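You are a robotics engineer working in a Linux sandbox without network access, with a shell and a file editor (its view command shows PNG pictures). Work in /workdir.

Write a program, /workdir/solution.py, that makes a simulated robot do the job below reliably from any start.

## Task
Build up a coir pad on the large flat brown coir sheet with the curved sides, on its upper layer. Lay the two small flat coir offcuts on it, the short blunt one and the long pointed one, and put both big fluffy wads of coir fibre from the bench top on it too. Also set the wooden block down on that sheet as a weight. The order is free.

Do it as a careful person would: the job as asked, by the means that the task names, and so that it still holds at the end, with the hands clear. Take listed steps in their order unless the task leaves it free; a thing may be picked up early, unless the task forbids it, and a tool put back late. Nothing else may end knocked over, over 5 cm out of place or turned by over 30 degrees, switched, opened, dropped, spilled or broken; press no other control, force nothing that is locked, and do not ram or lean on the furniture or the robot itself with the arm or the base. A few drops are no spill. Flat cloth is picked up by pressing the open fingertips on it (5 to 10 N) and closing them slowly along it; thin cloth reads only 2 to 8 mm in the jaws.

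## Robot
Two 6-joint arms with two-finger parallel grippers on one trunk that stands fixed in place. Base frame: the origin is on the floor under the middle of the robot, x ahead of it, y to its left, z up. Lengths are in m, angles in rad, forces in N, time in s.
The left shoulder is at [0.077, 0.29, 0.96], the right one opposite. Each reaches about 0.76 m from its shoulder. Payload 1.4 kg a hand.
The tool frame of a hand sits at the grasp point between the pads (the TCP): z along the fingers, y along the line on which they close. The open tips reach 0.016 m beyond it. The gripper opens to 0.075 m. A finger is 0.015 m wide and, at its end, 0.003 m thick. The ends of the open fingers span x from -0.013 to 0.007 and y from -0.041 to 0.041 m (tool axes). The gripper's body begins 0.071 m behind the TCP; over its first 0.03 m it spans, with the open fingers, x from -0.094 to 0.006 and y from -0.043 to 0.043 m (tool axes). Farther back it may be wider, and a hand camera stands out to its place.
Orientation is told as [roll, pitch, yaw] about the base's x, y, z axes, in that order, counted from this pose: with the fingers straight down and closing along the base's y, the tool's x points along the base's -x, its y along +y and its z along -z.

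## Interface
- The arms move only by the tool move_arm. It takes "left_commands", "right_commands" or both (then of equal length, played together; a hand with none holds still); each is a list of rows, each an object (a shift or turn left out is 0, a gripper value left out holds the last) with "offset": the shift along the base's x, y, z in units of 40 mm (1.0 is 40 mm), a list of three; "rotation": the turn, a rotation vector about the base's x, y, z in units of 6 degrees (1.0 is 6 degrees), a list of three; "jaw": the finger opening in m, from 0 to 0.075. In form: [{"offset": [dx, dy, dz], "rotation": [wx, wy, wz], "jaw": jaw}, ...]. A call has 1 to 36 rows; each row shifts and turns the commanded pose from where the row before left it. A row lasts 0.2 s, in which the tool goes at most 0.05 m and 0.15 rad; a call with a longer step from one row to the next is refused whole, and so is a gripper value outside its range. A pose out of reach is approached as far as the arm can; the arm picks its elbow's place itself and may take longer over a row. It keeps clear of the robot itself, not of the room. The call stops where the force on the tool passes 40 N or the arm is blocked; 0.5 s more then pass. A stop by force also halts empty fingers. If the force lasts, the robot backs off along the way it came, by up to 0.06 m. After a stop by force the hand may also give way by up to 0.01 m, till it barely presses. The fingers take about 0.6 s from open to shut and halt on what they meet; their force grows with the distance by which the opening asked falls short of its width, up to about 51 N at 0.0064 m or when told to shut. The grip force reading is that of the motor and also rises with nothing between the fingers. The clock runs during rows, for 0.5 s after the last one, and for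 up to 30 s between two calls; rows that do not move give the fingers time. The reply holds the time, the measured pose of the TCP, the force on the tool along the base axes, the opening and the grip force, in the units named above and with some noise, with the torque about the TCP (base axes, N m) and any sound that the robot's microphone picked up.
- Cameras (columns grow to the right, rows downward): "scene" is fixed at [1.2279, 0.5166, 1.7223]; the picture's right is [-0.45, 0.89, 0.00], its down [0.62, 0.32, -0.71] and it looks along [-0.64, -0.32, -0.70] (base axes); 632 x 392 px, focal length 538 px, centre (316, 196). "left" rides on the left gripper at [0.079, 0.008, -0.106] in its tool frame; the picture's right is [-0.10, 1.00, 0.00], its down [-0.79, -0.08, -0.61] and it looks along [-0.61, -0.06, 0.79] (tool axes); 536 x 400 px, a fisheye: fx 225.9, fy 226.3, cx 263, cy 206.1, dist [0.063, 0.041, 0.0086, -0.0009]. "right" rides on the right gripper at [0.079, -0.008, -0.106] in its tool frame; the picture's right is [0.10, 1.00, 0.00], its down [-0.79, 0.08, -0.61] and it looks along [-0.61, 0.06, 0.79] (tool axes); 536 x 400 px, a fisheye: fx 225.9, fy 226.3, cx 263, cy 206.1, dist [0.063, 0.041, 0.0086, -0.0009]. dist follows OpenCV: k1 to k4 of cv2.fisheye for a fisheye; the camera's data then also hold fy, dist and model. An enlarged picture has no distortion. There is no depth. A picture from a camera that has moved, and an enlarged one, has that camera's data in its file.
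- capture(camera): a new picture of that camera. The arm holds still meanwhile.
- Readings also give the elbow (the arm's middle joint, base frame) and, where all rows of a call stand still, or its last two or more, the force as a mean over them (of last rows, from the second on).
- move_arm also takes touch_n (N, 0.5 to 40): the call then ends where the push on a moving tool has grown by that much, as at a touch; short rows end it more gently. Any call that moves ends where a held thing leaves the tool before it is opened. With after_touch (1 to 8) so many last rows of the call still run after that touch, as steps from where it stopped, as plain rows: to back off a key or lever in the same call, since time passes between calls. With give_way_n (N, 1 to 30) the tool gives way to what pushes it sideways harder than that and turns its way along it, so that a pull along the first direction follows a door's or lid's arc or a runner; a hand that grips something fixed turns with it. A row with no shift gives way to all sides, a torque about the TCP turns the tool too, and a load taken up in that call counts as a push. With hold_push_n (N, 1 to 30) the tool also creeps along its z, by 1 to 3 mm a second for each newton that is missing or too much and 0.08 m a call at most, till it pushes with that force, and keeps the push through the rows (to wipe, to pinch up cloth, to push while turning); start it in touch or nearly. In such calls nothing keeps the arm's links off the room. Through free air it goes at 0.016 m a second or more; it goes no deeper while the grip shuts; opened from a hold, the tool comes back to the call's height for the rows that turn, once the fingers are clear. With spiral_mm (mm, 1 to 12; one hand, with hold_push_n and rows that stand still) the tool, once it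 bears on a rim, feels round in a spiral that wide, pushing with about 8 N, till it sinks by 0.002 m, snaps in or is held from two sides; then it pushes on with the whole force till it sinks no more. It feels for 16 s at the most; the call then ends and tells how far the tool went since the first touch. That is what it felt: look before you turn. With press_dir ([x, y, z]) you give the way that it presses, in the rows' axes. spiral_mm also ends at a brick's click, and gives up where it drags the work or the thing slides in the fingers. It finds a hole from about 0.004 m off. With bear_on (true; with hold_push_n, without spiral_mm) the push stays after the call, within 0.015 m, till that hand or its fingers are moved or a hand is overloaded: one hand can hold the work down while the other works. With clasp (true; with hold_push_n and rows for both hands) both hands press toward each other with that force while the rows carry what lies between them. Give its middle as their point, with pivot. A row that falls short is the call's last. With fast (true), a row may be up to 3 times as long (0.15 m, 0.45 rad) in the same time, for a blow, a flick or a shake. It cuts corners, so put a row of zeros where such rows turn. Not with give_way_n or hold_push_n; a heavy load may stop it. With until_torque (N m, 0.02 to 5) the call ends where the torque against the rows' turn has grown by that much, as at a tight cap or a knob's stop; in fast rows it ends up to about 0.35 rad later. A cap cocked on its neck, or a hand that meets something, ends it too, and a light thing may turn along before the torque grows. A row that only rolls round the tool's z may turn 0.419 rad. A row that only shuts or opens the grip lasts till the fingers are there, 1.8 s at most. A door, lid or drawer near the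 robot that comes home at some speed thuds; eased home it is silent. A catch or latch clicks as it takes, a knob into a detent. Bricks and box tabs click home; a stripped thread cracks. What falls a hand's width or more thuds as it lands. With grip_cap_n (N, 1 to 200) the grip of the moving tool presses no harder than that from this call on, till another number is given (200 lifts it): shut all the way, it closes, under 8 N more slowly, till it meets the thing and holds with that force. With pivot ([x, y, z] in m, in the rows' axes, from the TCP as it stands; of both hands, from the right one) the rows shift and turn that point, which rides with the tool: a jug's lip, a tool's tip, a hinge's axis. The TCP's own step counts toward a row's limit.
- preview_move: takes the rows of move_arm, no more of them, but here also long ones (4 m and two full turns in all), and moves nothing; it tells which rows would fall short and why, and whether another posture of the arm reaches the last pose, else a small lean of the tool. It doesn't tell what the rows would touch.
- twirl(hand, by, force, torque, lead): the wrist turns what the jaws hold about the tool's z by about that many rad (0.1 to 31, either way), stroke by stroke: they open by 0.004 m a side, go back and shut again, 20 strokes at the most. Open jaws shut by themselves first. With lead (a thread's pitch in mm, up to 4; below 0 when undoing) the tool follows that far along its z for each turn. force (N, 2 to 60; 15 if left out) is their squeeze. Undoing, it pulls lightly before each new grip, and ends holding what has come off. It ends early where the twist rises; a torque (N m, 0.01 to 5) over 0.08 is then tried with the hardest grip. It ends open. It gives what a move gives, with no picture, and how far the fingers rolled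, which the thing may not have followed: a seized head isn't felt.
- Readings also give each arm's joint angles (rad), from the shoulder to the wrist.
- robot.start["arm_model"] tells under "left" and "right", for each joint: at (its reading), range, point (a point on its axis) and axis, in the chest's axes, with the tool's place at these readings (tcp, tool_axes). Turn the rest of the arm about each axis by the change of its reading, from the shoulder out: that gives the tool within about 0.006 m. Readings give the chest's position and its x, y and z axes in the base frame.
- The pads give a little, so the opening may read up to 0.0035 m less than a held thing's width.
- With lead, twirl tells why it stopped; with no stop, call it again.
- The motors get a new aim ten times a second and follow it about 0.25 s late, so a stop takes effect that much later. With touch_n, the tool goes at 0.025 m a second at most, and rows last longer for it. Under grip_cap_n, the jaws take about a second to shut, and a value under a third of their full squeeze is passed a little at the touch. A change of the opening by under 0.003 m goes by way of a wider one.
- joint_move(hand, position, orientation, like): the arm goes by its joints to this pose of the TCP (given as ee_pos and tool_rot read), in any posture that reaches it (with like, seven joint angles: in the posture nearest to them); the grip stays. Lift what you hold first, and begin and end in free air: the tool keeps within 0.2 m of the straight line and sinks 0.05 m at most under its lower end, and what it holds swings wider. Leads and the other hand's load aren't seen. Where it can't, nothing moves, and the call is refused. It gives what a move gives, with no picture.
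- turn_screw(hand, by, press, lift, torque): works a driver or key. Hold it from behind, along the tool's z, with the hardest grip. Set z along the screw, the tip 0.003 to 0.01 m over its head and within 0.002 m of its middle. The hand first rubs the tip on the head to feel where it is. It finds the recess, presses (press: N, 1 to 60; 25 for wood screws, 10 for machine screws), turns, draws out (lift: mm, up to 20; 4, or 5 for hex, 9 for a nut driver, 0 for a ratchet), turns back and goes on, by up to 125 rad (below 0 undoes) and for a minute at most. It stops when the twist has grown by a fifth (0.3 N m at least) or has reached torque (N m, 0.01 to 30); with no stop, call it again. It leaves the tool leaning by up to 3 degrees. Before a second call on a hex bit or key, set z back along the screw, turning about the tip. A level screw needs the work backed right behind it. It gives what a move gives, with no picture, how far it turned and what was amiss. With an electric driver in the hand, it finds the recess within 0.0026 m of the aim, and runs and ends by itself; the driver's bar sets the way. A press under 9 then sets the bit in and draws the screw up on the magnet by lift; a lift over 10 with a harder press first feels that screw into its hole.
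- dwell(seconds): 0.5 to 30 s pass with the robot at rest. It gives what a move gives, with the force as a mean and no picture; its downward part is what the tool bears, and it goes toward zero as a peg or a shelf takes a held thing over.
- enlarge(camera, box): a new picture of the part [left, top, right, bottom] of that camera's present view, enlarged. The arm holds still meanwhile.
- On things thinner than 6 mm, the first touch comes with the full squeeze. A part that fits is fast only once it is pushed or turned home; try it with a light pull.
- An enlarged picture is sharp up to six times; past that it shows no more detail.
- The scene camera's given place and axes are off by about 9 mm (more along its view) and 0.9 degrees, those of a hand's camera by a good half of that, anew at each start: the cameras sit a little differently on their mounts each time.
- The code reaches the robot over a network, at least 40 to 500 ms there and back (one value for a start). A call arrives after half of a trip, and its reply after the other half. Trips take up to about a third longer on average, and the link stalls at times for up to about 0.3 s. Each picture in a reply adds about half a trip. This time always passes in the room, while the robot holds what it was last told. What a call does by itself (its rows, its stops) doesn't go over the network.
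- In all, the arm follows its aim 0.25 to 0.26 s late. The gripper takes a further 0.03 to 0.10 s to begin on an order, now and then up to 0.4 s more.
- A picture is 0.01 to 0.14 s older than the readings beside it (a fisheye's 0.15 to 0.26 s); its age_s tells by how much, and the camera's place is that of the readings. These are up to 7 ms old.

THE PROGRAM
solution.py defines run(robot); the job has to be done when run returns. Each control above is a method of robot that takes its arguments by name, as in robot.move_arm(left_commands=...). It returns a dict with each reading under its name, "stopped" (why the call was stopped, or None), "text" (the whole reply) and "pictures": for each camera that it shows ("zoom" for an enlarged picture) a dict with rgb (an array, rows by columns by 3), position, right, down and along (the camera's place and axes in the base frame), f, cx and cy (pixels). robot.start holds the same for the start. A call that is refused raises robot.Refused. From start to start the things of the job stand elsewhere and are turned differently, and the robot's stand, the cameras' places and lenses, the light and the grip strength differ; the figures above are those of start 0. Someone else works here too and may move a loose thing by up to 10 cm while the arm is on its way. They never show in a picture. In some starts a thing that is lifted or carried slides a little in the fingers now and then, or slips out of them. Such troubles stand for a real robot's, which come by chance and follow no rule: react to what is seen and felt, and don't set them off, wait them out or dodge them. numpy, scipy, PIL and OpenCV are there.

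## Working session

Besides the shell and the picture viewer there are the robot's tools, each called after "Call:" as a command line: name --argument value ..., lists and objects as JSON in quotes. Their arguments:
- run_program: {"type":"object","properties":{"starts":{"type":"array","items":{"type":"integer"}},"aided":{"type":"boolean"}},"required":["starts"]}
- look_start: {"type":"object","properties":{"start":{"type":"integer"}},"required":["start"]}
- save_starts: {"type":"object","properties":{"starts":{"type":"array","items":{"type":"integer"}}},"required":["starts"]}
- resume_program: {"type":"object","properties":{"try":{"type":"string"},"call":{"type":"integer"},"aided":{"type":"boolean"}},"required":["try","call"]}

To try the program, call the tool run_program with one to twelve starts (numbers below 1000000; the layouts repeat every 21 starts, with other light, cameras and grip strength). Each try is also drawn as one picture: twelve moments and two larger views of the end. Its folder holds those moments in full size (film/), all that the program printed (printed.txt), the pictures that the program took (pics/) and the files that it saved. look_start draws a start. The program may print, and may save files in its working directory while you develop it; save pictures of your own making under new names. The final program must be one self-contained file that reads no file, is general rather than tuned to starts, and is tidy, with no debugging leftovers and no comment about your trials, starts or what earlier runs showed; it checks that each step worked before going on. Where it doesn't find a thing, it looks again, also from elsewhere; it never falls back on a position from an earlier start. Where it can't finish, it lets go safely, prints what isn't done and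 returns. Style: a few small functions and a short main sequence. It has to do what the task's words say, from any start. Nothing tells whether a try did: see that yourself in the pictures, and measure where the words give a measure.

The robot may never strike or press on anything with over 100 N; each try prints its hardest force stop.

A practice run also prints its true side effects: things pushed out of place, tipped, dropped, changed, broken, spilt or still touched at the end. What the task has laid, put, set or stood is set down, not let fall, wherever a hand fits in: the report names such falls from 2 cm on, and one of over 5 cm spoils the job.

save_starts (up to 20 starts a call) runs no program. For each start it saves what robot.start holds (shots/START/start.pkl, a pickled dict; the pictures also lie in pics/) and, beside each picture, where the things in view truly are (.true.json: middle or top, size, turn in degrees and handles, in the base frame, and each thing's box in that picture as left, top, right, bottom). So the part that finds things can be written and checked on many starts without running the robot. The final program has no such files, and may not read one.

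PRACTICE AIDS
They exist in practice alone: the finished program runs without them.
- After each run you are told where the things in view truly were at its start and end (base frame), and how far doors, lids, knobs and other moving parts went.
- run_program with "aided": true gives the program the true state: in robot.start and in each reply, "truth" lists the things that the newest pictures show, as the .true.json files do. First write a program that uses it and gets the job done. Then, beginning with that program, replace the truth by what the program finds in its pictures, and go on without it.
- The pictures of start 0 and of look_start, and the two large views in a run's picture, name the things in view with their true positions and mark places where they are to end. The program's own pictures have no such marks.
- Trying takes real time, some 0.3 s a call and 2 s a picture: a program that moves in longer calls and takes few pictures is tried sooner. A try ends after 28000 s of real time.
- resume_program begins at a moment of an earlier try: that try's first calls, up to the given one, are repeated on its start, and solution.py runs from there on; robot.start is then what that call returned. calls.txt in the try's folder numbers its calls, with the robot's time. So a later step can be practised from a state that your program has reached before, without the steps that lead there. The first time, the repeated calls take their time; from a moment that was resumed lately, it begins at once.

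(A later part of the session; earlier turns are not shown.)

```bash
cd /workdir; cat solution.py
```

```text
"""Build up a coir pad: two offcuts, two wads and a wooden block go on the large sheet."""
import contextlib
import itertools
from collections import namedtuple

import cv2
import numpy as np
from scipy import ndimage, optimize
from scipy.spatial.transform import Rotation as Rot

BENCH = 0.75    # height of the bench top
TIP = 0.016     # reach of the fingertips beyond the TCP
OPEN = 0.075    # widest opening of the fingers
CLEAR = 0.11    # height at which an empty hand passes over everything
TRIES = 10      # how often a step is tried
UP = np.array([0.0, 0.0, 1.0])
FINGERTIP = np.array([0.002, 0.0015, 0.016])    # in tool axes, from the finger's pad
FINGER = np.array([[0.005, -0.002, 0.018], [0.005, 0.005, 0.018], [-0.008, 0.048, -0.05],
                   [-0.02, 0.05, -0.07], [-0.05, -0.003, -0.06], [-0.03, -0.003, -0.05]])
HAND = np.array([[0, 0.04, 0.012, 0.004], [-0.008, 0.04, -0.01, 0.008], [-0.02, 0.04, -0.035, 0.012],
                 [0, -0.04, 0.012, 0.004], [-0.008, -0.04, -0.01, 0.008], [-0.02, -0.04, -0.035, 0.012],
                 [0.079, 0, -0.106, 0.035]])    # balls round the open fingers and the camera
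SHEET = np.array([[-189, 65], [-187, -35], [-119, -35], [-78, -70], [-40, -92], [60, -106], [140, -104],
                  [207, -97], [214, 83], [141, 92], [60, 95], [-68, 92], [-103, 73], [-152, 62]]) / 1000
UPPER_LAYER = np.clip(SHEET, -0.17, 0.17).astype(np.float32)
BLOCK = np.array([0.11, 0.058, 0.04])
CORNERS = np.array([[-0.5, 0.5], [-0.5, -0.5], [0.5, -0.5], [0.5, 0.5]])

Pose = namedtuple("Pose", "xy angle")    # a place on the bench and a heading in degrees
Patch = namedtuple("Patch", "xy angle points")    # a pose with the points of a shape in its own axes

# Where things are to end, and where to look for them, in the sheet's axes.
NEAR_WAD_GOAL = Pose([-0.066, 0.015], 90)
FAR_WAD_GOAL = Pose([0.122, 0.008], -80)
BLOCK_GOAL = Pose([0.018, 0.022], -80)
OFFCUT_SPOTS = [[-0.07, -0.19], [-0.12, -0.12], [0.05, -0.25], [-0.08, -0.3], [0.1, -0.12]]
WAD_SPOTS = [[0.05, 0.2], [0.0, 0.04], [-0.04, 0.28], [0.15, 0.1], [0.15, 0.3]]
BLOCK_SPOTS = [[0.08, 0.42], [-0.05, 0.45], [0.2, 0.3], [0.03, 0.12], [0.15, 0.52]]

# For each offcut: its goal, how far behind its midline the hand pinches it, how high it is carried,
# how far before the goal it starts down, and how far the hand leans and sinks as it lets go.
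Kind = namedtuple("Kind", "goal behind height lead lean sink")
POINTED = Kind(Pose([0.022, -0.056], -10), 0.007, 0.08, 0.07, 10, 0.006)
BLUNT = Kind(Pose([-0.11, 0.023], 90), 0.01, 0.055, 0.0, 0, 0.001)


class Failed(Exception):
    """A step did not work."""


class OutOfReach(Failed):
    """The arm cannot take up a pose."""


# ---------------------------------------------------------------- geometry

def turned(xy, angle):
    c, s = np.cos(np.radians(angle)), np.sin(np.radians(angle))
    return np.asarray(xy, float) @ np.array([[c, s], [-s, c]])


def heading(xy):
    return np.degrees(np.arctan2(xy[1], xy[0]))


def wrap(angle, period=360):
    return (angle + period / 2) % period - period / 2


def world(pose, xy):
    return pose.xy + turned(xy, pose.angle)


def local(pose, xy):
    return turned(xy - pose.xy, -pose.angle)


def on(pose, inner):
    return Pose(world(pose, inner.xy), pose.angle + inner.angle)


def above(xy, height):
    return np.array([xy[0], xy[1], BENCH + height])


def attitude(yaw, pitch=0, roll=0):
    """Turn of a hand from fingers down; pitch swings the fingers ahead, roll to the left."""
    return Rot.from_euler("ZXY", [yaw, roll, -pitch], degrees=True)


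def tool_axes(rot):
    return rot.as_matrix() * [-1, 1, -1]


# ---------------------------------------------------------------- arms

class Arm:
    """One arm with its camera. Poses are corrected for the tilt of the wrist."""

    def __init__(self, robot, side):
        self.robot, self.side, self.reading = robot, side, robot.start
        self.sign = 1 if side == "left" else -1
        self.shoulder = np.array([0.06, 0.3 * self.sign, 0.96])
        self.sag = np.zeros(3)      # true tilt less read tilt, about the arm's own axes
        self.mount = np.zeros(3)    # shift of the camera on its mount, in tool axes
        self.lift = 0.0             # true height less read height
        self.load = None            # least opening of the fingers while they hold a thing

    def read(self, name):
        return np.array(self.reading[f"{self.side}_{name}"], float)

    def bearing(self, point):
        return heading(point[:2] - self.shoulder[:2])

    def tilt(self, pos):
        return Rot.from_rotvec(attitude(self.bearing(pos)).apply(self.sag))

    @property
    def pos(self):
        return self.read("ee_pos") + UP * self.lift

    @property
    def rot(self):
        return self.tilt(self.pos) * Rot.from_euler("xyz", self.read("tool_rot"))

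    @property
    def gap(self):
        return float(self.read("finger_gap"))

    def reaches(self, pos, rot):
        """Whether a pose is within the arm's length and its wrist's range, and clear of the trunk."""
        x, _, z = tool_axes(self.tilt(pos).inv() * rot).T
        camera = pos + 0.079 * x - 0.106 * z
        wrist = pos - 0.0442 * x - 0.1664 * z - self.shoulder
        out = np.append(wrist[:2] / np.linalg.norm(wrist[:2]), 0)
        lean = np.arctan2(z @ out, -z[2])
        ahead, rise = wrist @ out - 0.02 - 0.074 * np.sin(lean), wrist[2] + 0.074 * np.cos(lean)
        span = np.hypot(ahead, rise)
        if not 0.12 < span < 0.502 or camera[0] < 0.195 and camera[2] < 1.0:
            return False
        forearm = np.arctan2(rise, ahead) - np.arccos((span**2 - 0.00604) / (0.5046 * span))
        front = out * np.cos(lean) + UP * np.sin(lean)
        spin = np.arctan2(np.cross(front, x) @ z, -front @ x)
        return abs(1.33 - lean + forearm) < 1.48 and abs(spin) < 1.97

    def leans(self, point, rot, most):
        """An attitude leaning ever farther out from the shoulder."""
        axis = np.append(turned([0, -1], self.bearing(point)), 0)
        return (Rot.from_rotvec(axis * lean, degrees=True) * rot for lean in range(0, most + 1, 3))

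    def eased(self, pos, rot):
        leans = self.leans(pos, rot, 21 if self.load else 45)
        return next((lean for lean in leans if self.reaches(pos, lean)), rot)

    def play(self, rows, **options):
        self.reading = self.robot.move_arm(**{f"{self.side}_commands": rows}, **options)

    def check(self):
        stopped = self.reading["stopped"]
        if self.load and self.gap < self.load:
            self.load = None
            raise Failed("it is not in the fingers")
        if stopped and "left the tool" not in stopped:
            raise Failed(stopped)

    def move(self, pos, rot, jaw=None, within=0.004, step=0.03):
        """Go straight to a pose, and make up for what the soft joints leave."""
        for again in range(4):
            start, end = (r.as_euler("ZXY") for r in (self.rot, rot))
            shift = pos - self.pos
            count = max(np.linalg.norm(shift) / step, np.abs(end - start).sum() / 0.13)
            count = int(np.ceil(count + 1e-6))
            path = Rot.from_euler("ZXY", np.linspace(start, end, count + 1))
            path = Rot.concatenate([path[0]] + [self.eased(self.pos + shift * n / count, path[n])
                                                for n in range(1, count)] + [rot])
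            turns = (path[1:] * path[:-1].inv()).as_rotvec(degrees=True)
            self.play([row for turn in turns for row in short_rows(shift / count, turn, jaw)][:36])
            self.check()
            miss = np.linalg.norm(pos - self.pos)
            held_up = again and miss > 0.015 and (pos - self.pos) @ shift > 0.7 * shift @ shift
            if held_up or miss < within and (rot * self.rot.inv()).magnitude() < 0.06:
                break
        if miss > within + 0.02:
            raise Failed(f"the {self.side} hand did not get to its place")

    def via(self, pos, rot, **options):
        self.move(pos, self.eased(pos, rot), within=0.02, **options)

    def rise(self, height, **options):
        if self.pos[2] < BENCH + height - 0.01:
            self.via(above(self.pos, height), self.rot, **options)

    def travel(self, pos, rot, **options):
        """Go to a pose by a way that passes over everything on the bench."""
        self.rise(CLEAR)
        if pos[2] < BENCH + CLEAR - 0.02:
            self.via(above(pos, CLEAR), rot, jaw=options.get("jaw"))
        self.move(pos, rot, **options)

    def park(self):
        self.travel(np.array([0.28, 0.4 * self.sign, 0.97]), attitude(0), within=0.03)

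    def press(self, force, rows):
        self.play(rows, hold_push_n=force, press_dir=[0, 0, -1])

    def stroke(self, force, gap):
        """Move the fingertips slowly to an opening while they press down."""
        for _ in range(3):
            if self.gap > gap + 0.005:
                self.press(force, jaw_rows(self.gap, gap, int((self.gap - gap) / 0.0028)))

    def grip(self, force, least):
        self.play([{"jaw": 0}] * 3, grip_cap_n=force)
        self.load = max(least, self.gap - 0.015)
        self.check()

    def release(self, opening=OPEN, shift=0 * UP):
        """Open the fingers slowly, while the hand shifts."""
        self.load = None
        rows = jaw_rows(self.gap, max(opening, self.gap), 8)
        self.play([dict(row, offset=(shift / 8 / 0.04).tolist()) for row in rows], grip_cap_n=200)

    def leaning(self, point, yaw, back=0.0):
        """The most upright reachable pose that points at a place from some way back."""
        for rot in self.leans(point, attitude(yaw), 60):
            pos = point + rot.apply(UP) * back
            if self.reaches(pos, rot):
                return pos, rot
        raise OutOfReach(f"out of the {self.side} arm's reach")

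    def picture(self):
        """A picture from this hand, with the camera's corrected place."""
        self.reading = self.robot.dwell(seconds=0.5)
        pic = dict(self.robot.capture(camera=self.side)["pictures"][self.side])
        tilt, axes = self.tilt(self.pos), tool_axes(self.rot)
        pic["position"] = self.pos + tilt.apply(pic["position"] - self.read("ee_pos")) + axes @ self.mount
        for key in ("right", "down", "along"):
            pic[key] = tilt.apply(pic[key])
        pic["hand"] = self.pos, axes, self.gap
        return pic

    def look(self, xy, yaw, back):
        self.travel(*self.leaning(above(xy, 0), yaw, back), jaw=OPEN, within=0.02)
        return self.picture()


def short_rows(shift, turn, jaw):
    """A step, split into as many rows as its turn needs."""
    count = int(np.linalg.norm(turn) / 8) + 1
    row = {"offset": (shift / count / 0.04).tolist(), "rotation": (turn / count / 6).tolist()}
    return [row if jaw is None else dict(row, jaw=jaw)] * count


def jaw_rows(start, end, count):
    return [{"jaw": float(gap)} for gap in np.clip(np.linspace(start, end, count + 1)[1:], 0, OPEN)]


# ---------------------------------------------------------------- cameras

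def camera_axes(pic):
    return np.array([pic["right"], pic["down"], pic["along"]], float)


def project(pic, points):
    """Pixels (column, row) at which a camera sees points of the base frame."""
    x, y, z = np.moveaxis((points - np.array(pic["position"])) @ camera_axes(pic).T, -1, 0)
    if pic.get("model") == "fisheye":
        radius = np.hypot(x, y) + 1e-9
        angle = np.arctan2(radius, z)
        scale = angle * np.polyval([*pic["dist"][::-1], 1], angle**2) / radius
    else:
        scale = 1 / np.maximum(z, 1e-6)
    return np.stack([pic["cx"] + pic["f"] * scale * x,
                     pic["cy"] + pic.get("fy", pic["f"]) * scale * y], -1) - 0.5


def finger_points(pic, side, points):
    """Points of one finger, given in tool axes from its pad, in the base frame."""
    pos, axes, gap = pic["hand"]
    return pos + (np.add(points, [0, gap / 2, 0]) * [1, side, 1]) @ axes.T


def clear_pixels(pic):
    """Mask of the pixels that show the room rather than the hand or the rim of the lens."""
    clear = np.ones(pic["rgb"].shape[:2], np.uint8)
    if "hand" in pic:
        rows, cols = np.indices(clear.shape)
        clear[np.hypot(cols - pic["cx"], rows - pic["cy"]) > 1.2 * pic["f"]] = 0
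        for side in (-1, 1):
            outline = project(pic, finger_points(pic, side, FINGER)).astype(np.int32)
            cv2.fillConvexPoly(clear, cv2.convexHull(outline), 0)
            clear[outline[-1, 1]:] = 0
    return clear


def balanced(rgb, clear):
    """Colours as shares of the bench's white; a burnt-out red is judged from green and blue."""
    pale = rgb[clear].min(1)
    colours = (rgb / np.median(rgb[clear][pale >= np.percentile(pale, 88)], 0)).astype(np.float32)
    red, green, blue = np.moveaxis(colours, -1, 0)
    colours[..., 0] = np.maximum(red, (2 * green - blue) * (rgb[..., 0] > 248))
    return colours


class View:
    """A picture redrawn from straight above, for a level plane at some height over the bench."""

    def __init__(self, pic, centre, half, cell=0.002, height=0.0):
        self.pic, self.cell, self.height = pic, cell, height
        self.origin = np.asarray(centre[:2]) - half
        size = int(2 * half / cell) + 1
        self.xy = self.origin + cell * np.moveaxis(np.indices((size, size)), 0, -1)
        pixels = project(pic, np.dstack([self.xy, np.full((size, size), BENCH + height)]))
        pixels = np.clip(pixels, -9, 9999).astype(np.float32)
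        clear = clear_pixels(pic)
        self.seen = cv2.remap(clear, pixels, None, cv2.INTER_NEAREST) > 0
        self.rgb = cv2.remap(balanced(pic["rgb"], clear > 0), pixels, None,
                             cv2.INTER_LINEAR, borderMode=cv2.BORDER_REPLICATE)
        self.red, self.green, self.blue = np.moveaxis(self.rgb, -1, 0)
        self.warmth = (self.red - self.blue) / (self.red + self.blue + 0.05)
        self.brown = np.clip((self.warmth - 0.17) / 0.1, -1, 1) * self.seen
        self.bare = self.seen & (self.warmth < 0.17) & (self.blue > 0.35)

    def cells(self, xy):
        return ((xy - self.origin) / self.cell)[..., ::-1]

    def inside(self, outline):
        mask = np.zeros(self.seen.shape, np.uint8)
        return cv2.fillPoly(mask, [np.round(self.cells(outline)).astype(np.int32)], 1) > 0

    def sample(self, values, xy):
        return ndimage.map_coordinates(values, ((xy - self.origin) / self.cell).T, order=1)

    def grown(self, mask, length):
        """A mask widened by a length, or narrowed if that is negative."""
        if length < 0:
            return ~self.grown(~mask, -length)
        return cv2.distanceTransform((~mask).astype(np.uint8), cv2.DIST_L2, 5) * self.cell <= length

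    def patches(self, mask, least, most):
        """The connected parts of a mask whose area lies in a range."""
        parts, _ = ndimage.label(mask)
        areas = np.bincount(parts.ravel()) * self.cell**2
        return [parts == n for n, area in enumerate(areas) if n and least < area < most]
< truncated lines 345-798 >
...m.press(4, [{}] * 16)
    arm.rise(0.07, step=0.01)


def lay_offcut(arm, job):
    """Take the longest offcut that is on the bench to the sheet."""
    def turn(pose):
        return easiest_turn(arm, [pose, goal] if kind is POINTED else [pose], (90, -90))

    strip = choose(search(arm, job.sheet, OFFCUT_SPOTS, job.loose_offcuts), lambda s: -np.ptp(s.points[:, 0]))
    kind = kind_of(strip)
    goal = on(job.sheet, kind.goal)
    strip, _ = home_in(arm, strip, job.loose_offcuts, lambda s: wrap(s.angle + turn(s)), 0.085)
    line, opening = pinch_line(strip), min(OPEN, np.ptp(strip.points[:, 0]) - 0.008)
    yaw = wrap(goal.angle + turn(strip if kind is POINTED else goal))
    pos, rot = first_good(arm.leaning, [(above(xy, 0.03), yaw) for xy in np.linspace(goal.xy, job.sheet.xy)])
    pinch(arm, line.xy, wrap(line.angle + turn(strip)), kind.behind, opening)
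    leave_offcut(arm, kind, pos, rot, goal.angle, tail_side(strip, line))
    pat(arm, pos, rot)


def check_offcut(arm, job):
    face = sheet_face(job.survey(arm), job.sheet)
    if not something_new(job.face, face):
        raise Failed("it is not to be seen on the sheet")
    if job.number == 2 and search(arm, job.sheet, OFFCUT_SPOTS[:2], job.loose_offcuts):
        raise Failed("it is still on the bench")
    job.face = face


def tuck_in(arm, job):
    """Sweep what sticks out over the rim onto the sheet, with the fingertips just clear of it."""
    for points in job.overhangs:
        way = Pose(points.mean(0), heading(world(job.sheet, [0.04, 0.02]) - points.mean(0)))
        along = local(way, points)[:, 0]
        start, end = (above(world(way, [x, 0]), 0.026) for x in (along.min() - 0.025, along.max() + 0.07))
        arm.travel(*arm.leaning(start, way.angle), jaw=0.045, within=0.002)
        arm.move(*arm.leaning(end, way.angle), step=0.006, within=0.01)
        arm.rise(CLEAR, step=0.015)


def check_rim(arm, job):
    job.overhangs = find_overhangs(job.survey(arm), job.sheet)
    if job.overhangs:
        raise Failed("one sticks out over the sheet's rim")


# ---------------------------------------------------------------- wads

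def clear_of(blocks, pos, rot):
    """Whether the open fingers and the camera of a hand keep off the block."""
    points = pos + HAND[:, :3] @ tool_axes(rot).T
    for block in blocks:
        inside = np.column_stack([local(block, points[:, :2]), points[:, 2] - BENCH - BLOCK[2] / 2])
        if (np.linalg.norm(np.maximum(abs(inside) - BLOCK / 2, 0), axis=1) < HAND[:, 3]).any():
            return False
    return True


def rim_point(wad, way):
    """The place just inside a wad's rim in some direction of its own axes."""
    along, across = turned(wad.points, -way).T
    return world(wad, turned([np.percentile(along[abs(across) < 0.015], 98) - 0.032, 0], way))


def rim_grip(arm, wad, way, side, blocks):
    """A pose with one finger on the wad and the other down beside its rim, or None."""
    xy = rim_point(wad, way)
    tilts = itertools.product(range(-8, 41, 4), (12, 17, 22, 27, 32))
    for pitch, roll in sorted(tilts, key=lambda tilt: np.hypot(tilt[0] - 20, 2 * (tilt[1] - 22))):
        rot = attitude(wad.angle + way + 90 * side, pitch, roll * side)
        pos = above(xy, OPEN / 2 * np.sin(np.radians(roll))) + rot.apply(UP) * TIP
        if arm.reaches(pos, rot) and clear_of(blocks, pos, rot):
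            return pos, rot
    return None


def wad_plans(arm, job, wad, goal, way):
    """Pairs of poses in which to take a wad and to set it down, the best first."""
    if abs(wrap(wad.angle - goal.angle)) > 90:
        wad = reversed_patch(wad)
    inward = -turned([1, 0], arm.bearing(goal.xy))
    changes = sorted(itertools.product((0, 0.012, 0.024), range(-30, 31, 10)),
                     key=lambda change: 1000 * change[0] + abs(change[1]))
    ways = sorted(way + np.array([0, 30, -30, 180, 60, -60, 90, -90]),
                  key=lambda way: on_sheet(job.sheet, rim_point(wad, way), -0.01))
    for way, side in itertools.product(ways, (-1, 1)):
        take = rim_grip(arm, wad, way, side, job.blocks)
        for (shift, turn), flip in itertools.product(changes, (0, 180)) if take else ():
            laid = Patch(goal.xy + inward * shift, goal.angle + turn + flip, wad.points)
            put = rim_grip(arm, laid, way, side, job.blocks)
            if put:
                yield take, put
                break


def take_wad(arm, pos, rot):
    creep = np.append(turned([0.006, 0], arm.bearing(pos)), 0)
    arm.travel(pos - creep + UP * 0.034, rot, jaw=OPEN)
    arm.press(8, [{}] * 20)
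    arm.press(4, [{}] * 4)
    arm.stroke(4, 0.01)
    arm.grip(18, 0.0015)


def leave_wad(arm, pos, rot):
    """Set a wad down, and feel from a little higher up whether it still clings to the fingers."""
    across = tool_axes(rot)[:, 1]
    away = across * np.sign(across[2]) * [-1, -1, 1]    # toward the lower finger, and up
    for sideways in (0.01, 0.04, 0.07):
        arm.move(pos, rot, step=0.012, within=0.007)
        arm.release(0.055, away * 0.02)
        arm.via(arm.pos + away * sideways + UP * 0.035, rot, jaw=OPEN, step=0.01)
        arm.play([{"jaw": 0}] * 3, grip_cap_n=18)
        if arm.gap < 0.0015:
            return
    raise Failed("it clings to the fingers")


def put_wad(arm, job):
    """Take the nearest wad that is on the bench to the free end of the sheet."""
    near_end_taken = any(local(job.sheet, wad.xy)[0] < 0.02 for wad in job.wads)
    goal, way = (FAR_WAD_GOAL, -90) if near_end_taken else (NEAR_WAD_GOAL, 0)
    job.blocks = search(arm, job.sheet, BLOCK_SPOTS, job.loose_block)
    wad = choose(search(arm, job.sheet, WAD_SPOTS, job.loose_wads), lambda w: local(job.sheet, w.xy)[0])
    wad, _ = home_in(arm, wad, job.loose_wads, lambda w: -60, 0.2)
    plans = list(itertools.islice(wad_plans(arm, job, wad, on(job.sheet, goal), way), job.tries // 2 + 1))
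    if not plans:
        raise Failed("it is out of reach")
    take, (pos, rot) = plans[-1]
    take_wad(arm, *take)
    arm.rise(0.135, step=0.015)
    arm.via(above(pos, 0.135), rot, step=0.02)
    leave_wad(arm, pos + UP * 0.008, rot)


def check_wad(arm, job):
    job.wads = job.laid_wads(job.survey(arm))
    if len(job.wads) < job.number:
        raise Failed("it is not to be seen on the sheet")
    if job.number == 2 and search(arm, job.sheet, WAD_SPOTS[:1], job.loose_wads):
        raise Failed("it is still on the bench")


# ---------------------------------------------------------------- the block

def block_grip(arm, block, along, pitch, most_roll):
    """A pose with the fingers on the long sides of the block, or None."""
    for roll in sorted(range(-most_roll, most_roll + 1, 4), key=abs):
        rot = attitude(block.angle, pitch, roll)
        pos = above(world(block, [along, 0]), 0.012 + OPEN / 2 * abs(np.sin(np.radians(roll))))
        pos += rot.apply(UP) * TIP * [0, 0, 1]
        if arm.reaches(pos, rot) and arm.reaches(pos + UP * 0.045, rot):
            return pos, rot
    return None


def block_plan(arm, block, goal):
    """Poses in which to take the block and to set it down level, or None."""
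    for most_roll, along in itertools.product((0, 12), (-0.005, -0.018, -0.03)):
        for pitch, flip, turn in itertools.product((24, 16, 32, 8, 0, 40), (0, 180), (0, 10)):
            take = block_grip(arm, Pose(block.xy, block.angle + flip), along, pitch, most_roll)
            put = take and block_grip(arm, Pose(goal.xy, goal.angle + turn), along, pitch, 0)
            if put:
                return take, put
    return None


def block_goal(sheet, wads):
    """The place nearest the sheet's middle that the wads leave free."""
    def merit(x):
        room = min([abs(x - local(sheet, wad.xy)[0]) for wad in wads] + [0.105])
        return room - 0.2 * abs(x - BLOCK_GOAL.xy[0])

    best = max(np.arange(-0.05, 0.11, 0.002), key=merit)
    return on(sheet, Pose([best, BLOCK_GOAL.xy[1]], BLOCK_GOAL.angle))


def swing_round(arm, block):
    """Push the near end of a far block aside, so that it points more toward the shoulder."""
    bearing = arm.bearing(block.xy)
    skew = wrap(block.angle - bearing, 180)
    side, pivot = np.sign(skew), block.xy + turned([0.02, 0], bearing + skew)
    places = [pivot + turned([-0.06, -0.036 * side], bearing + skew + side * turn) for turn in (20, -10, -40)]
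    path = [arm.leaning(above(xy, 0.018), bearing - 95 * side, TIP) for xy in places]
    arm.travel(*path[0], jaw=0)
    for pos, rot in path[1:] + path[1:2]:
        arm.move(pos, rot, step=0.008, within=0.008)
    arm.rise(CLEAR)


def block_offset(arm, block):
    """How far to the side of its supposed place the block appears from just over it."""
    seen, quality = fit_block(arm.picture(), block)
    if quality < 0.8 or np.linalg.norm(seen.xy - block.xy) > 0.03 or abs(seen.angle - block.angle) > 12:
        raise Failed("it is no longer where it was")
    return np.append(turned([0, local(block, seen.xy)[1]], block.angle), 0)


def take_block(arm, pos, rot):
    arm.move(pos + UP * 0.034, rot, within=0.003)
    for _ in range(2):
        arm.move(pos, rot, step=0.01, within=0.03)
    if arm.pos[2] > pos[2] + 0.012:
        raise Failed("the fingers did not pass it")
    arm.grip(200, BLOCK[2] - 0.008)


def leave_block(arm, pos, rot):
    """Carry the block low, bring it in between the wads, and lower it till the sheet bears it."""
    height, lifted = arm.pos[2] - BENCH, arm.pos + UP * 0.035
    arm.move(lifted, arm.eased(lifted, arm.rot), step=0.012, within=0.008)
    arm.via(above(pos - 0.11 * rot.apply([1, 0, 0]), height + 0.028), rot, step=0.02)
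    arm.move(above(pos, height + 0.035), rot, step=0.02, within=0.006)
    arm.move(above(pos, height + 0.01), rot, step=0.01, within=0.04)
    arm.press(3, [{}] * 14)
    arm.check()
    arm.release()
    arm.rise(CLEAR, step=0.015)


def set_block(arm, job):
    """Take the block to the middle of the sheet."""
    goal = block_goal(job.sheet, job.wads)
    block = choose(search(arm, job.sheet, BLOCK_SPOTS, job.loose_block), None)
    block, pic = home_in(arm, block, job.loose_block, lambda b: arm.bearing(b.xy) - 60, 0.17)
    in_the_open = fit_block(pic, block)[1] > 1.4
    if in_the_open or job.grain is None:
        job.grain = block_grain(pic, block)
    plan = block_plan(arm, block, goal)
    if not plan:
        swing_round(arm, block)
        raise Failed("it is out of reach")
    (pos, rot), put = plan
    arm.travel(pos + UP * 0.045, rot, jaw=OPEN, within=0.003)
    if in_the_open and job.tries % 3 < 2:
        pos = pos + 0.6 * block_offset(arm, block)
    take_block(arm, pos, rot)
    leave_block(arm, *put)


def check_block(arm, job):
    pic = job.survey(arm)
    found = [] if job.grain is None else find_grain(pic, job.sheet.xy, 0.22, job.grain)
    if not found or not on_sheet(job.sheet, found[0].xy, 0.045):
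        raise Failed("it is not to be seen on the sheet")
    job.blocks = found
    job.wads = job.laid_wads(pic)


def mend_pad(arm, job):
    """Put back a wad that has been pushed off the sheet."""
    if len(job.wads) < 2:
        put_wad(arm, job)


def check_pad(arm, job):
    check_block(arm, job)
    if len(job.wads) < 2:
        raise Failed("a wad is off the sheet")


# ---------------------------------------------------------------- the job

class Job:
    """What is known of the bench, and how far the work has got."""

    def __init__(self, robot):
        self.robot = robot
        self.sheet, self.face = None, None    # the sheet's pose, and how it last looked
        self.blocks, self.grain = [], None    # where the block was last seen, and its top
        self.wads, self.overhangs = [], []    # the wads on the sheet, and what sticks out over its rim
        self.number, self.tries = 1, 0        # which thing of its kind is at hand, and which try

    def get_bearings(self, arm):
        self.sheet = self.sheet or first_sight(self.robot, arm)
        calibrate(arm, self.sheet)
        arm.lift += view_sheet(arm, self.sheet)[2]
        self.face = sheet_face(self.survey(arm), self.sheet)

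    def survey(self, arm):
        self.sheet, pic, _ = view_sheet(arm, self.sheet)
        return pic

    def loose_offcuts(self, pic, near, half):
        return find_offcuts(pic, near, half, self.sheet)

    def loose_wads(self, pic, near, half):
        return [wad for wad in find_wads(pic, near, half, self.sheet, self.blocks)
                if not on_sheet(self.sheet, wad.xy)
                and all(np.linalg.norm(wad.xy - laid.xy) > 0.07 for laid in self.wads)]

    def laid_wads(self, pic):
        return [wad for wad in find_wads(pic, self.sheet.xy, 0.3, self.sheet, self.blocks)
                if on_sheet(self.sheet, wad.xy)]

    def loose_block(self, pic, near, half):
        found = find_block(pic, near, half, self.sheet)
        if self.grain is not None and not (found and fit_block(pic, found[0])[1] > 1.4):
            return find_grain(pic, near, half, self.grain) or found
        return found

    def trouble_in(self, action, *details):
        """Do something, and return what went wrong, if anything."""
        try:
            action(*details)
        except (Failed, self.robot.Refused, cv2.error, ValueError, IndexError) as trouble:
            return trouble
        return None

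    def attempt(self, arm, step, check):
        """Repeat a step till its check passes. Returns the last trouble if it never does."""
        for self.tries in range(TRIES):
            trouble = self.trouble_in(step, arm, self)
            if trouble:
                self.trouble_in(let_go, arm)
            doubt = self.trouble_in(check, arm, self)
            if not doubt:
                return None
        return trouble or doubt

    def work(self, arm, tasks):
        """Let one arm do its tasks and go back to its side."""
        lost = self.trouble_in(self.get_bearings, arm) and self.trouble_in(self.get_bearings, arm)
        for name, self.number, step, check in tasks:
            trouble = lost or self.attempt(arm, step, check)
            if trouble:
                print(f"Not done: {name} ({trouble}).")
        self.trouble_in(arm.park)


def let_go(arm):
    """Set down whatever the hand holds where it is, and get clear."""
    if arm.load:
        for _ in range(2):
            arm.press(2, [{}] * 30)
    if arm.gap > 0.0008:
        arm.release()
    arm.rise(CLEAR, step=0.015)


def run(robot):
    left, right, job = Arm(robot, "left"), Arm(robot, "right"), Job(robot)
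    job.trouble_in(left.park)
    job.work(right, [("the first offcut", 1, lay_offcut, check_offcut),
                     ("the second offcut", 2, lay_offcut, check_offcut),
                     ("the ends of the offcuts", 1, tuck_in, check_rim)])
    job.work(left, [("the first wad", 1, put_wad, check_wad),
                    ("the second wad", 2, put_wad, check_wad),
                    ("the block", 1, set_block, check_block),
                    ("the whole pad", 1, mend_pad, check_pad)])
```

```bash
cd /workdir; ls runs/063_start304; for s in 303 304 307 310; do echo "=== $s"; ls runs/063_start$s/pics | grep png | tr '\n' ' '; echo; done; head -20 runs/063_start304/calls.txt; ls dev
```

```text
calls.txt
film
film.png
pics
printed.txt
solution.py
=== 303
000_left.png 000_right.png 000_scene.png 002_scene.png 005_right.png 010_right.png 014_right.png 017_right.png 021_right.png 024_right.png 029_right.png 069_right.png 072_right.png 077_right.png 121_right.png 125_right.png 128_right.png 131_right.png 136_left.png 141_left.png 144_left.png 147_left.png 150_left.png 155_left.png 158_left.png 163_left.png 192_left.png 198_left.png 201_left.png 204_left.png 230_left.png 234_left.png 239_left.png 243_left.png 262_left.png 266_left.png 271_left.png 279_left.png 299_left.png 302_left.png 
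=== 304
000_left.png 000_right.png 000_scene.png 002_scene.png 005_right.png 010_right.png 014_right.png 017_right.png 021_right.png 024_right.png 029_right.png 069_right.png 072_right.png 078_right.png 108_right.png 111_right.png 116_right.png 154_right.png 157_right.png 161_right.png 164_right.png 169_left.png 173_left.png 176_left.png 179_left.png 183_left.png 187_left.png 190_left.png 194_left.png 218_left.png 222_left.png 226_left.png 229_left.png 251_left.png 254_left.png 258_left.png 261_left.png 267_left.png 290_left.png 293_left.png 
=== 307
000_left.png 000_right.png 000_scene.png 002_scene.png 005_right.png 010_right.png 014_right.png 017_right.png 021_right.png 025_right.png 030_right.png 073_right.png 076_right.png 081_right.png 120_right.png 124_right.png 127_right.png 130_right.png 135_left.png 139_left.png 143_left.png 146_left.png 149_left.png 153_left.png 156_left.png 159_left.png 183_left.png 186_left.png 189_left.png 193_left.png 213_left.png 216_left.png 220_left.png 223_left.png 228_left.png 241_left.png 244_left.png 248_left.png 253_left.png 258_left.png 262_left.png 265_left.png 285_left.png 288_left.png 
=== 310
000_left.png 000_right.png 000_scene.png 002_scene.png 006_right.png 010_right.png 014_right.png 018_right.png 021_right.png 025_right.png 030_right.png 072_right.png 076_right.png 082_right.png 110_right.png 113_right.png 118_right.png 159_right.png 162_right.png 165_right.png 169_right.png 173_left.png 177_left.png 180_left.png 183_left.png 186_left.png 190_left.png 193_left.png 196_left.png 222_left.png 226_left.png 229_left.png 232_left.png 256_left.png 259_left.png 262_left.png 265_left.png 271_left.png 288_left.png 291_left.png 
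1 2.8 s move_arm
2 2.9 s capture
3 6.4 s move_arm
4 7.5 s dwell
5 7.6 s capture
6 8.6 s move_arm
7 10.0 s move_arm
8 11.1 s dwell
9 11.2 s capture
10 13.1 s move_arm
11 14.2 s dwell
12 14.3 s capture
13 16.2 s move_arm
14 17.4 s dwell
15 17.5 s capture
16 18.5 s move_arm
17 19.6 s dwell
18 19.7 s capture
19 21.9 s move_arm
20 23.0 s dwell
base.py
cu.py
ed.py
ev.py
evo.py
final_v1.py
final_v2.py
final_v3.py
final_v4.py
final_v5.py
final_v6.py
geo.py
lg.sh
mont.py
off.py
pinch.py
plot.py
pm.py
pnp.py
recal.py
rs.sh
sfm.py
skip.py
sn.py
t.py
t1.py
t10.py
t11.py
t12.py
t13.py
t14.py
t15.py
t16.py
t17.py
t18.py
t19.py
t2.py
t20.py
t21.py
t3.py
t4.py
t5.py
t6.py
t7.py
t8.py
t9.py
tipoff.py
x1.py
x10.py
x11.py
x12.py
x13.py
x2.py
x3.py
x4.py
x5.py
x6.py
x7.py
x8.py
x8h.py
x9.py
```

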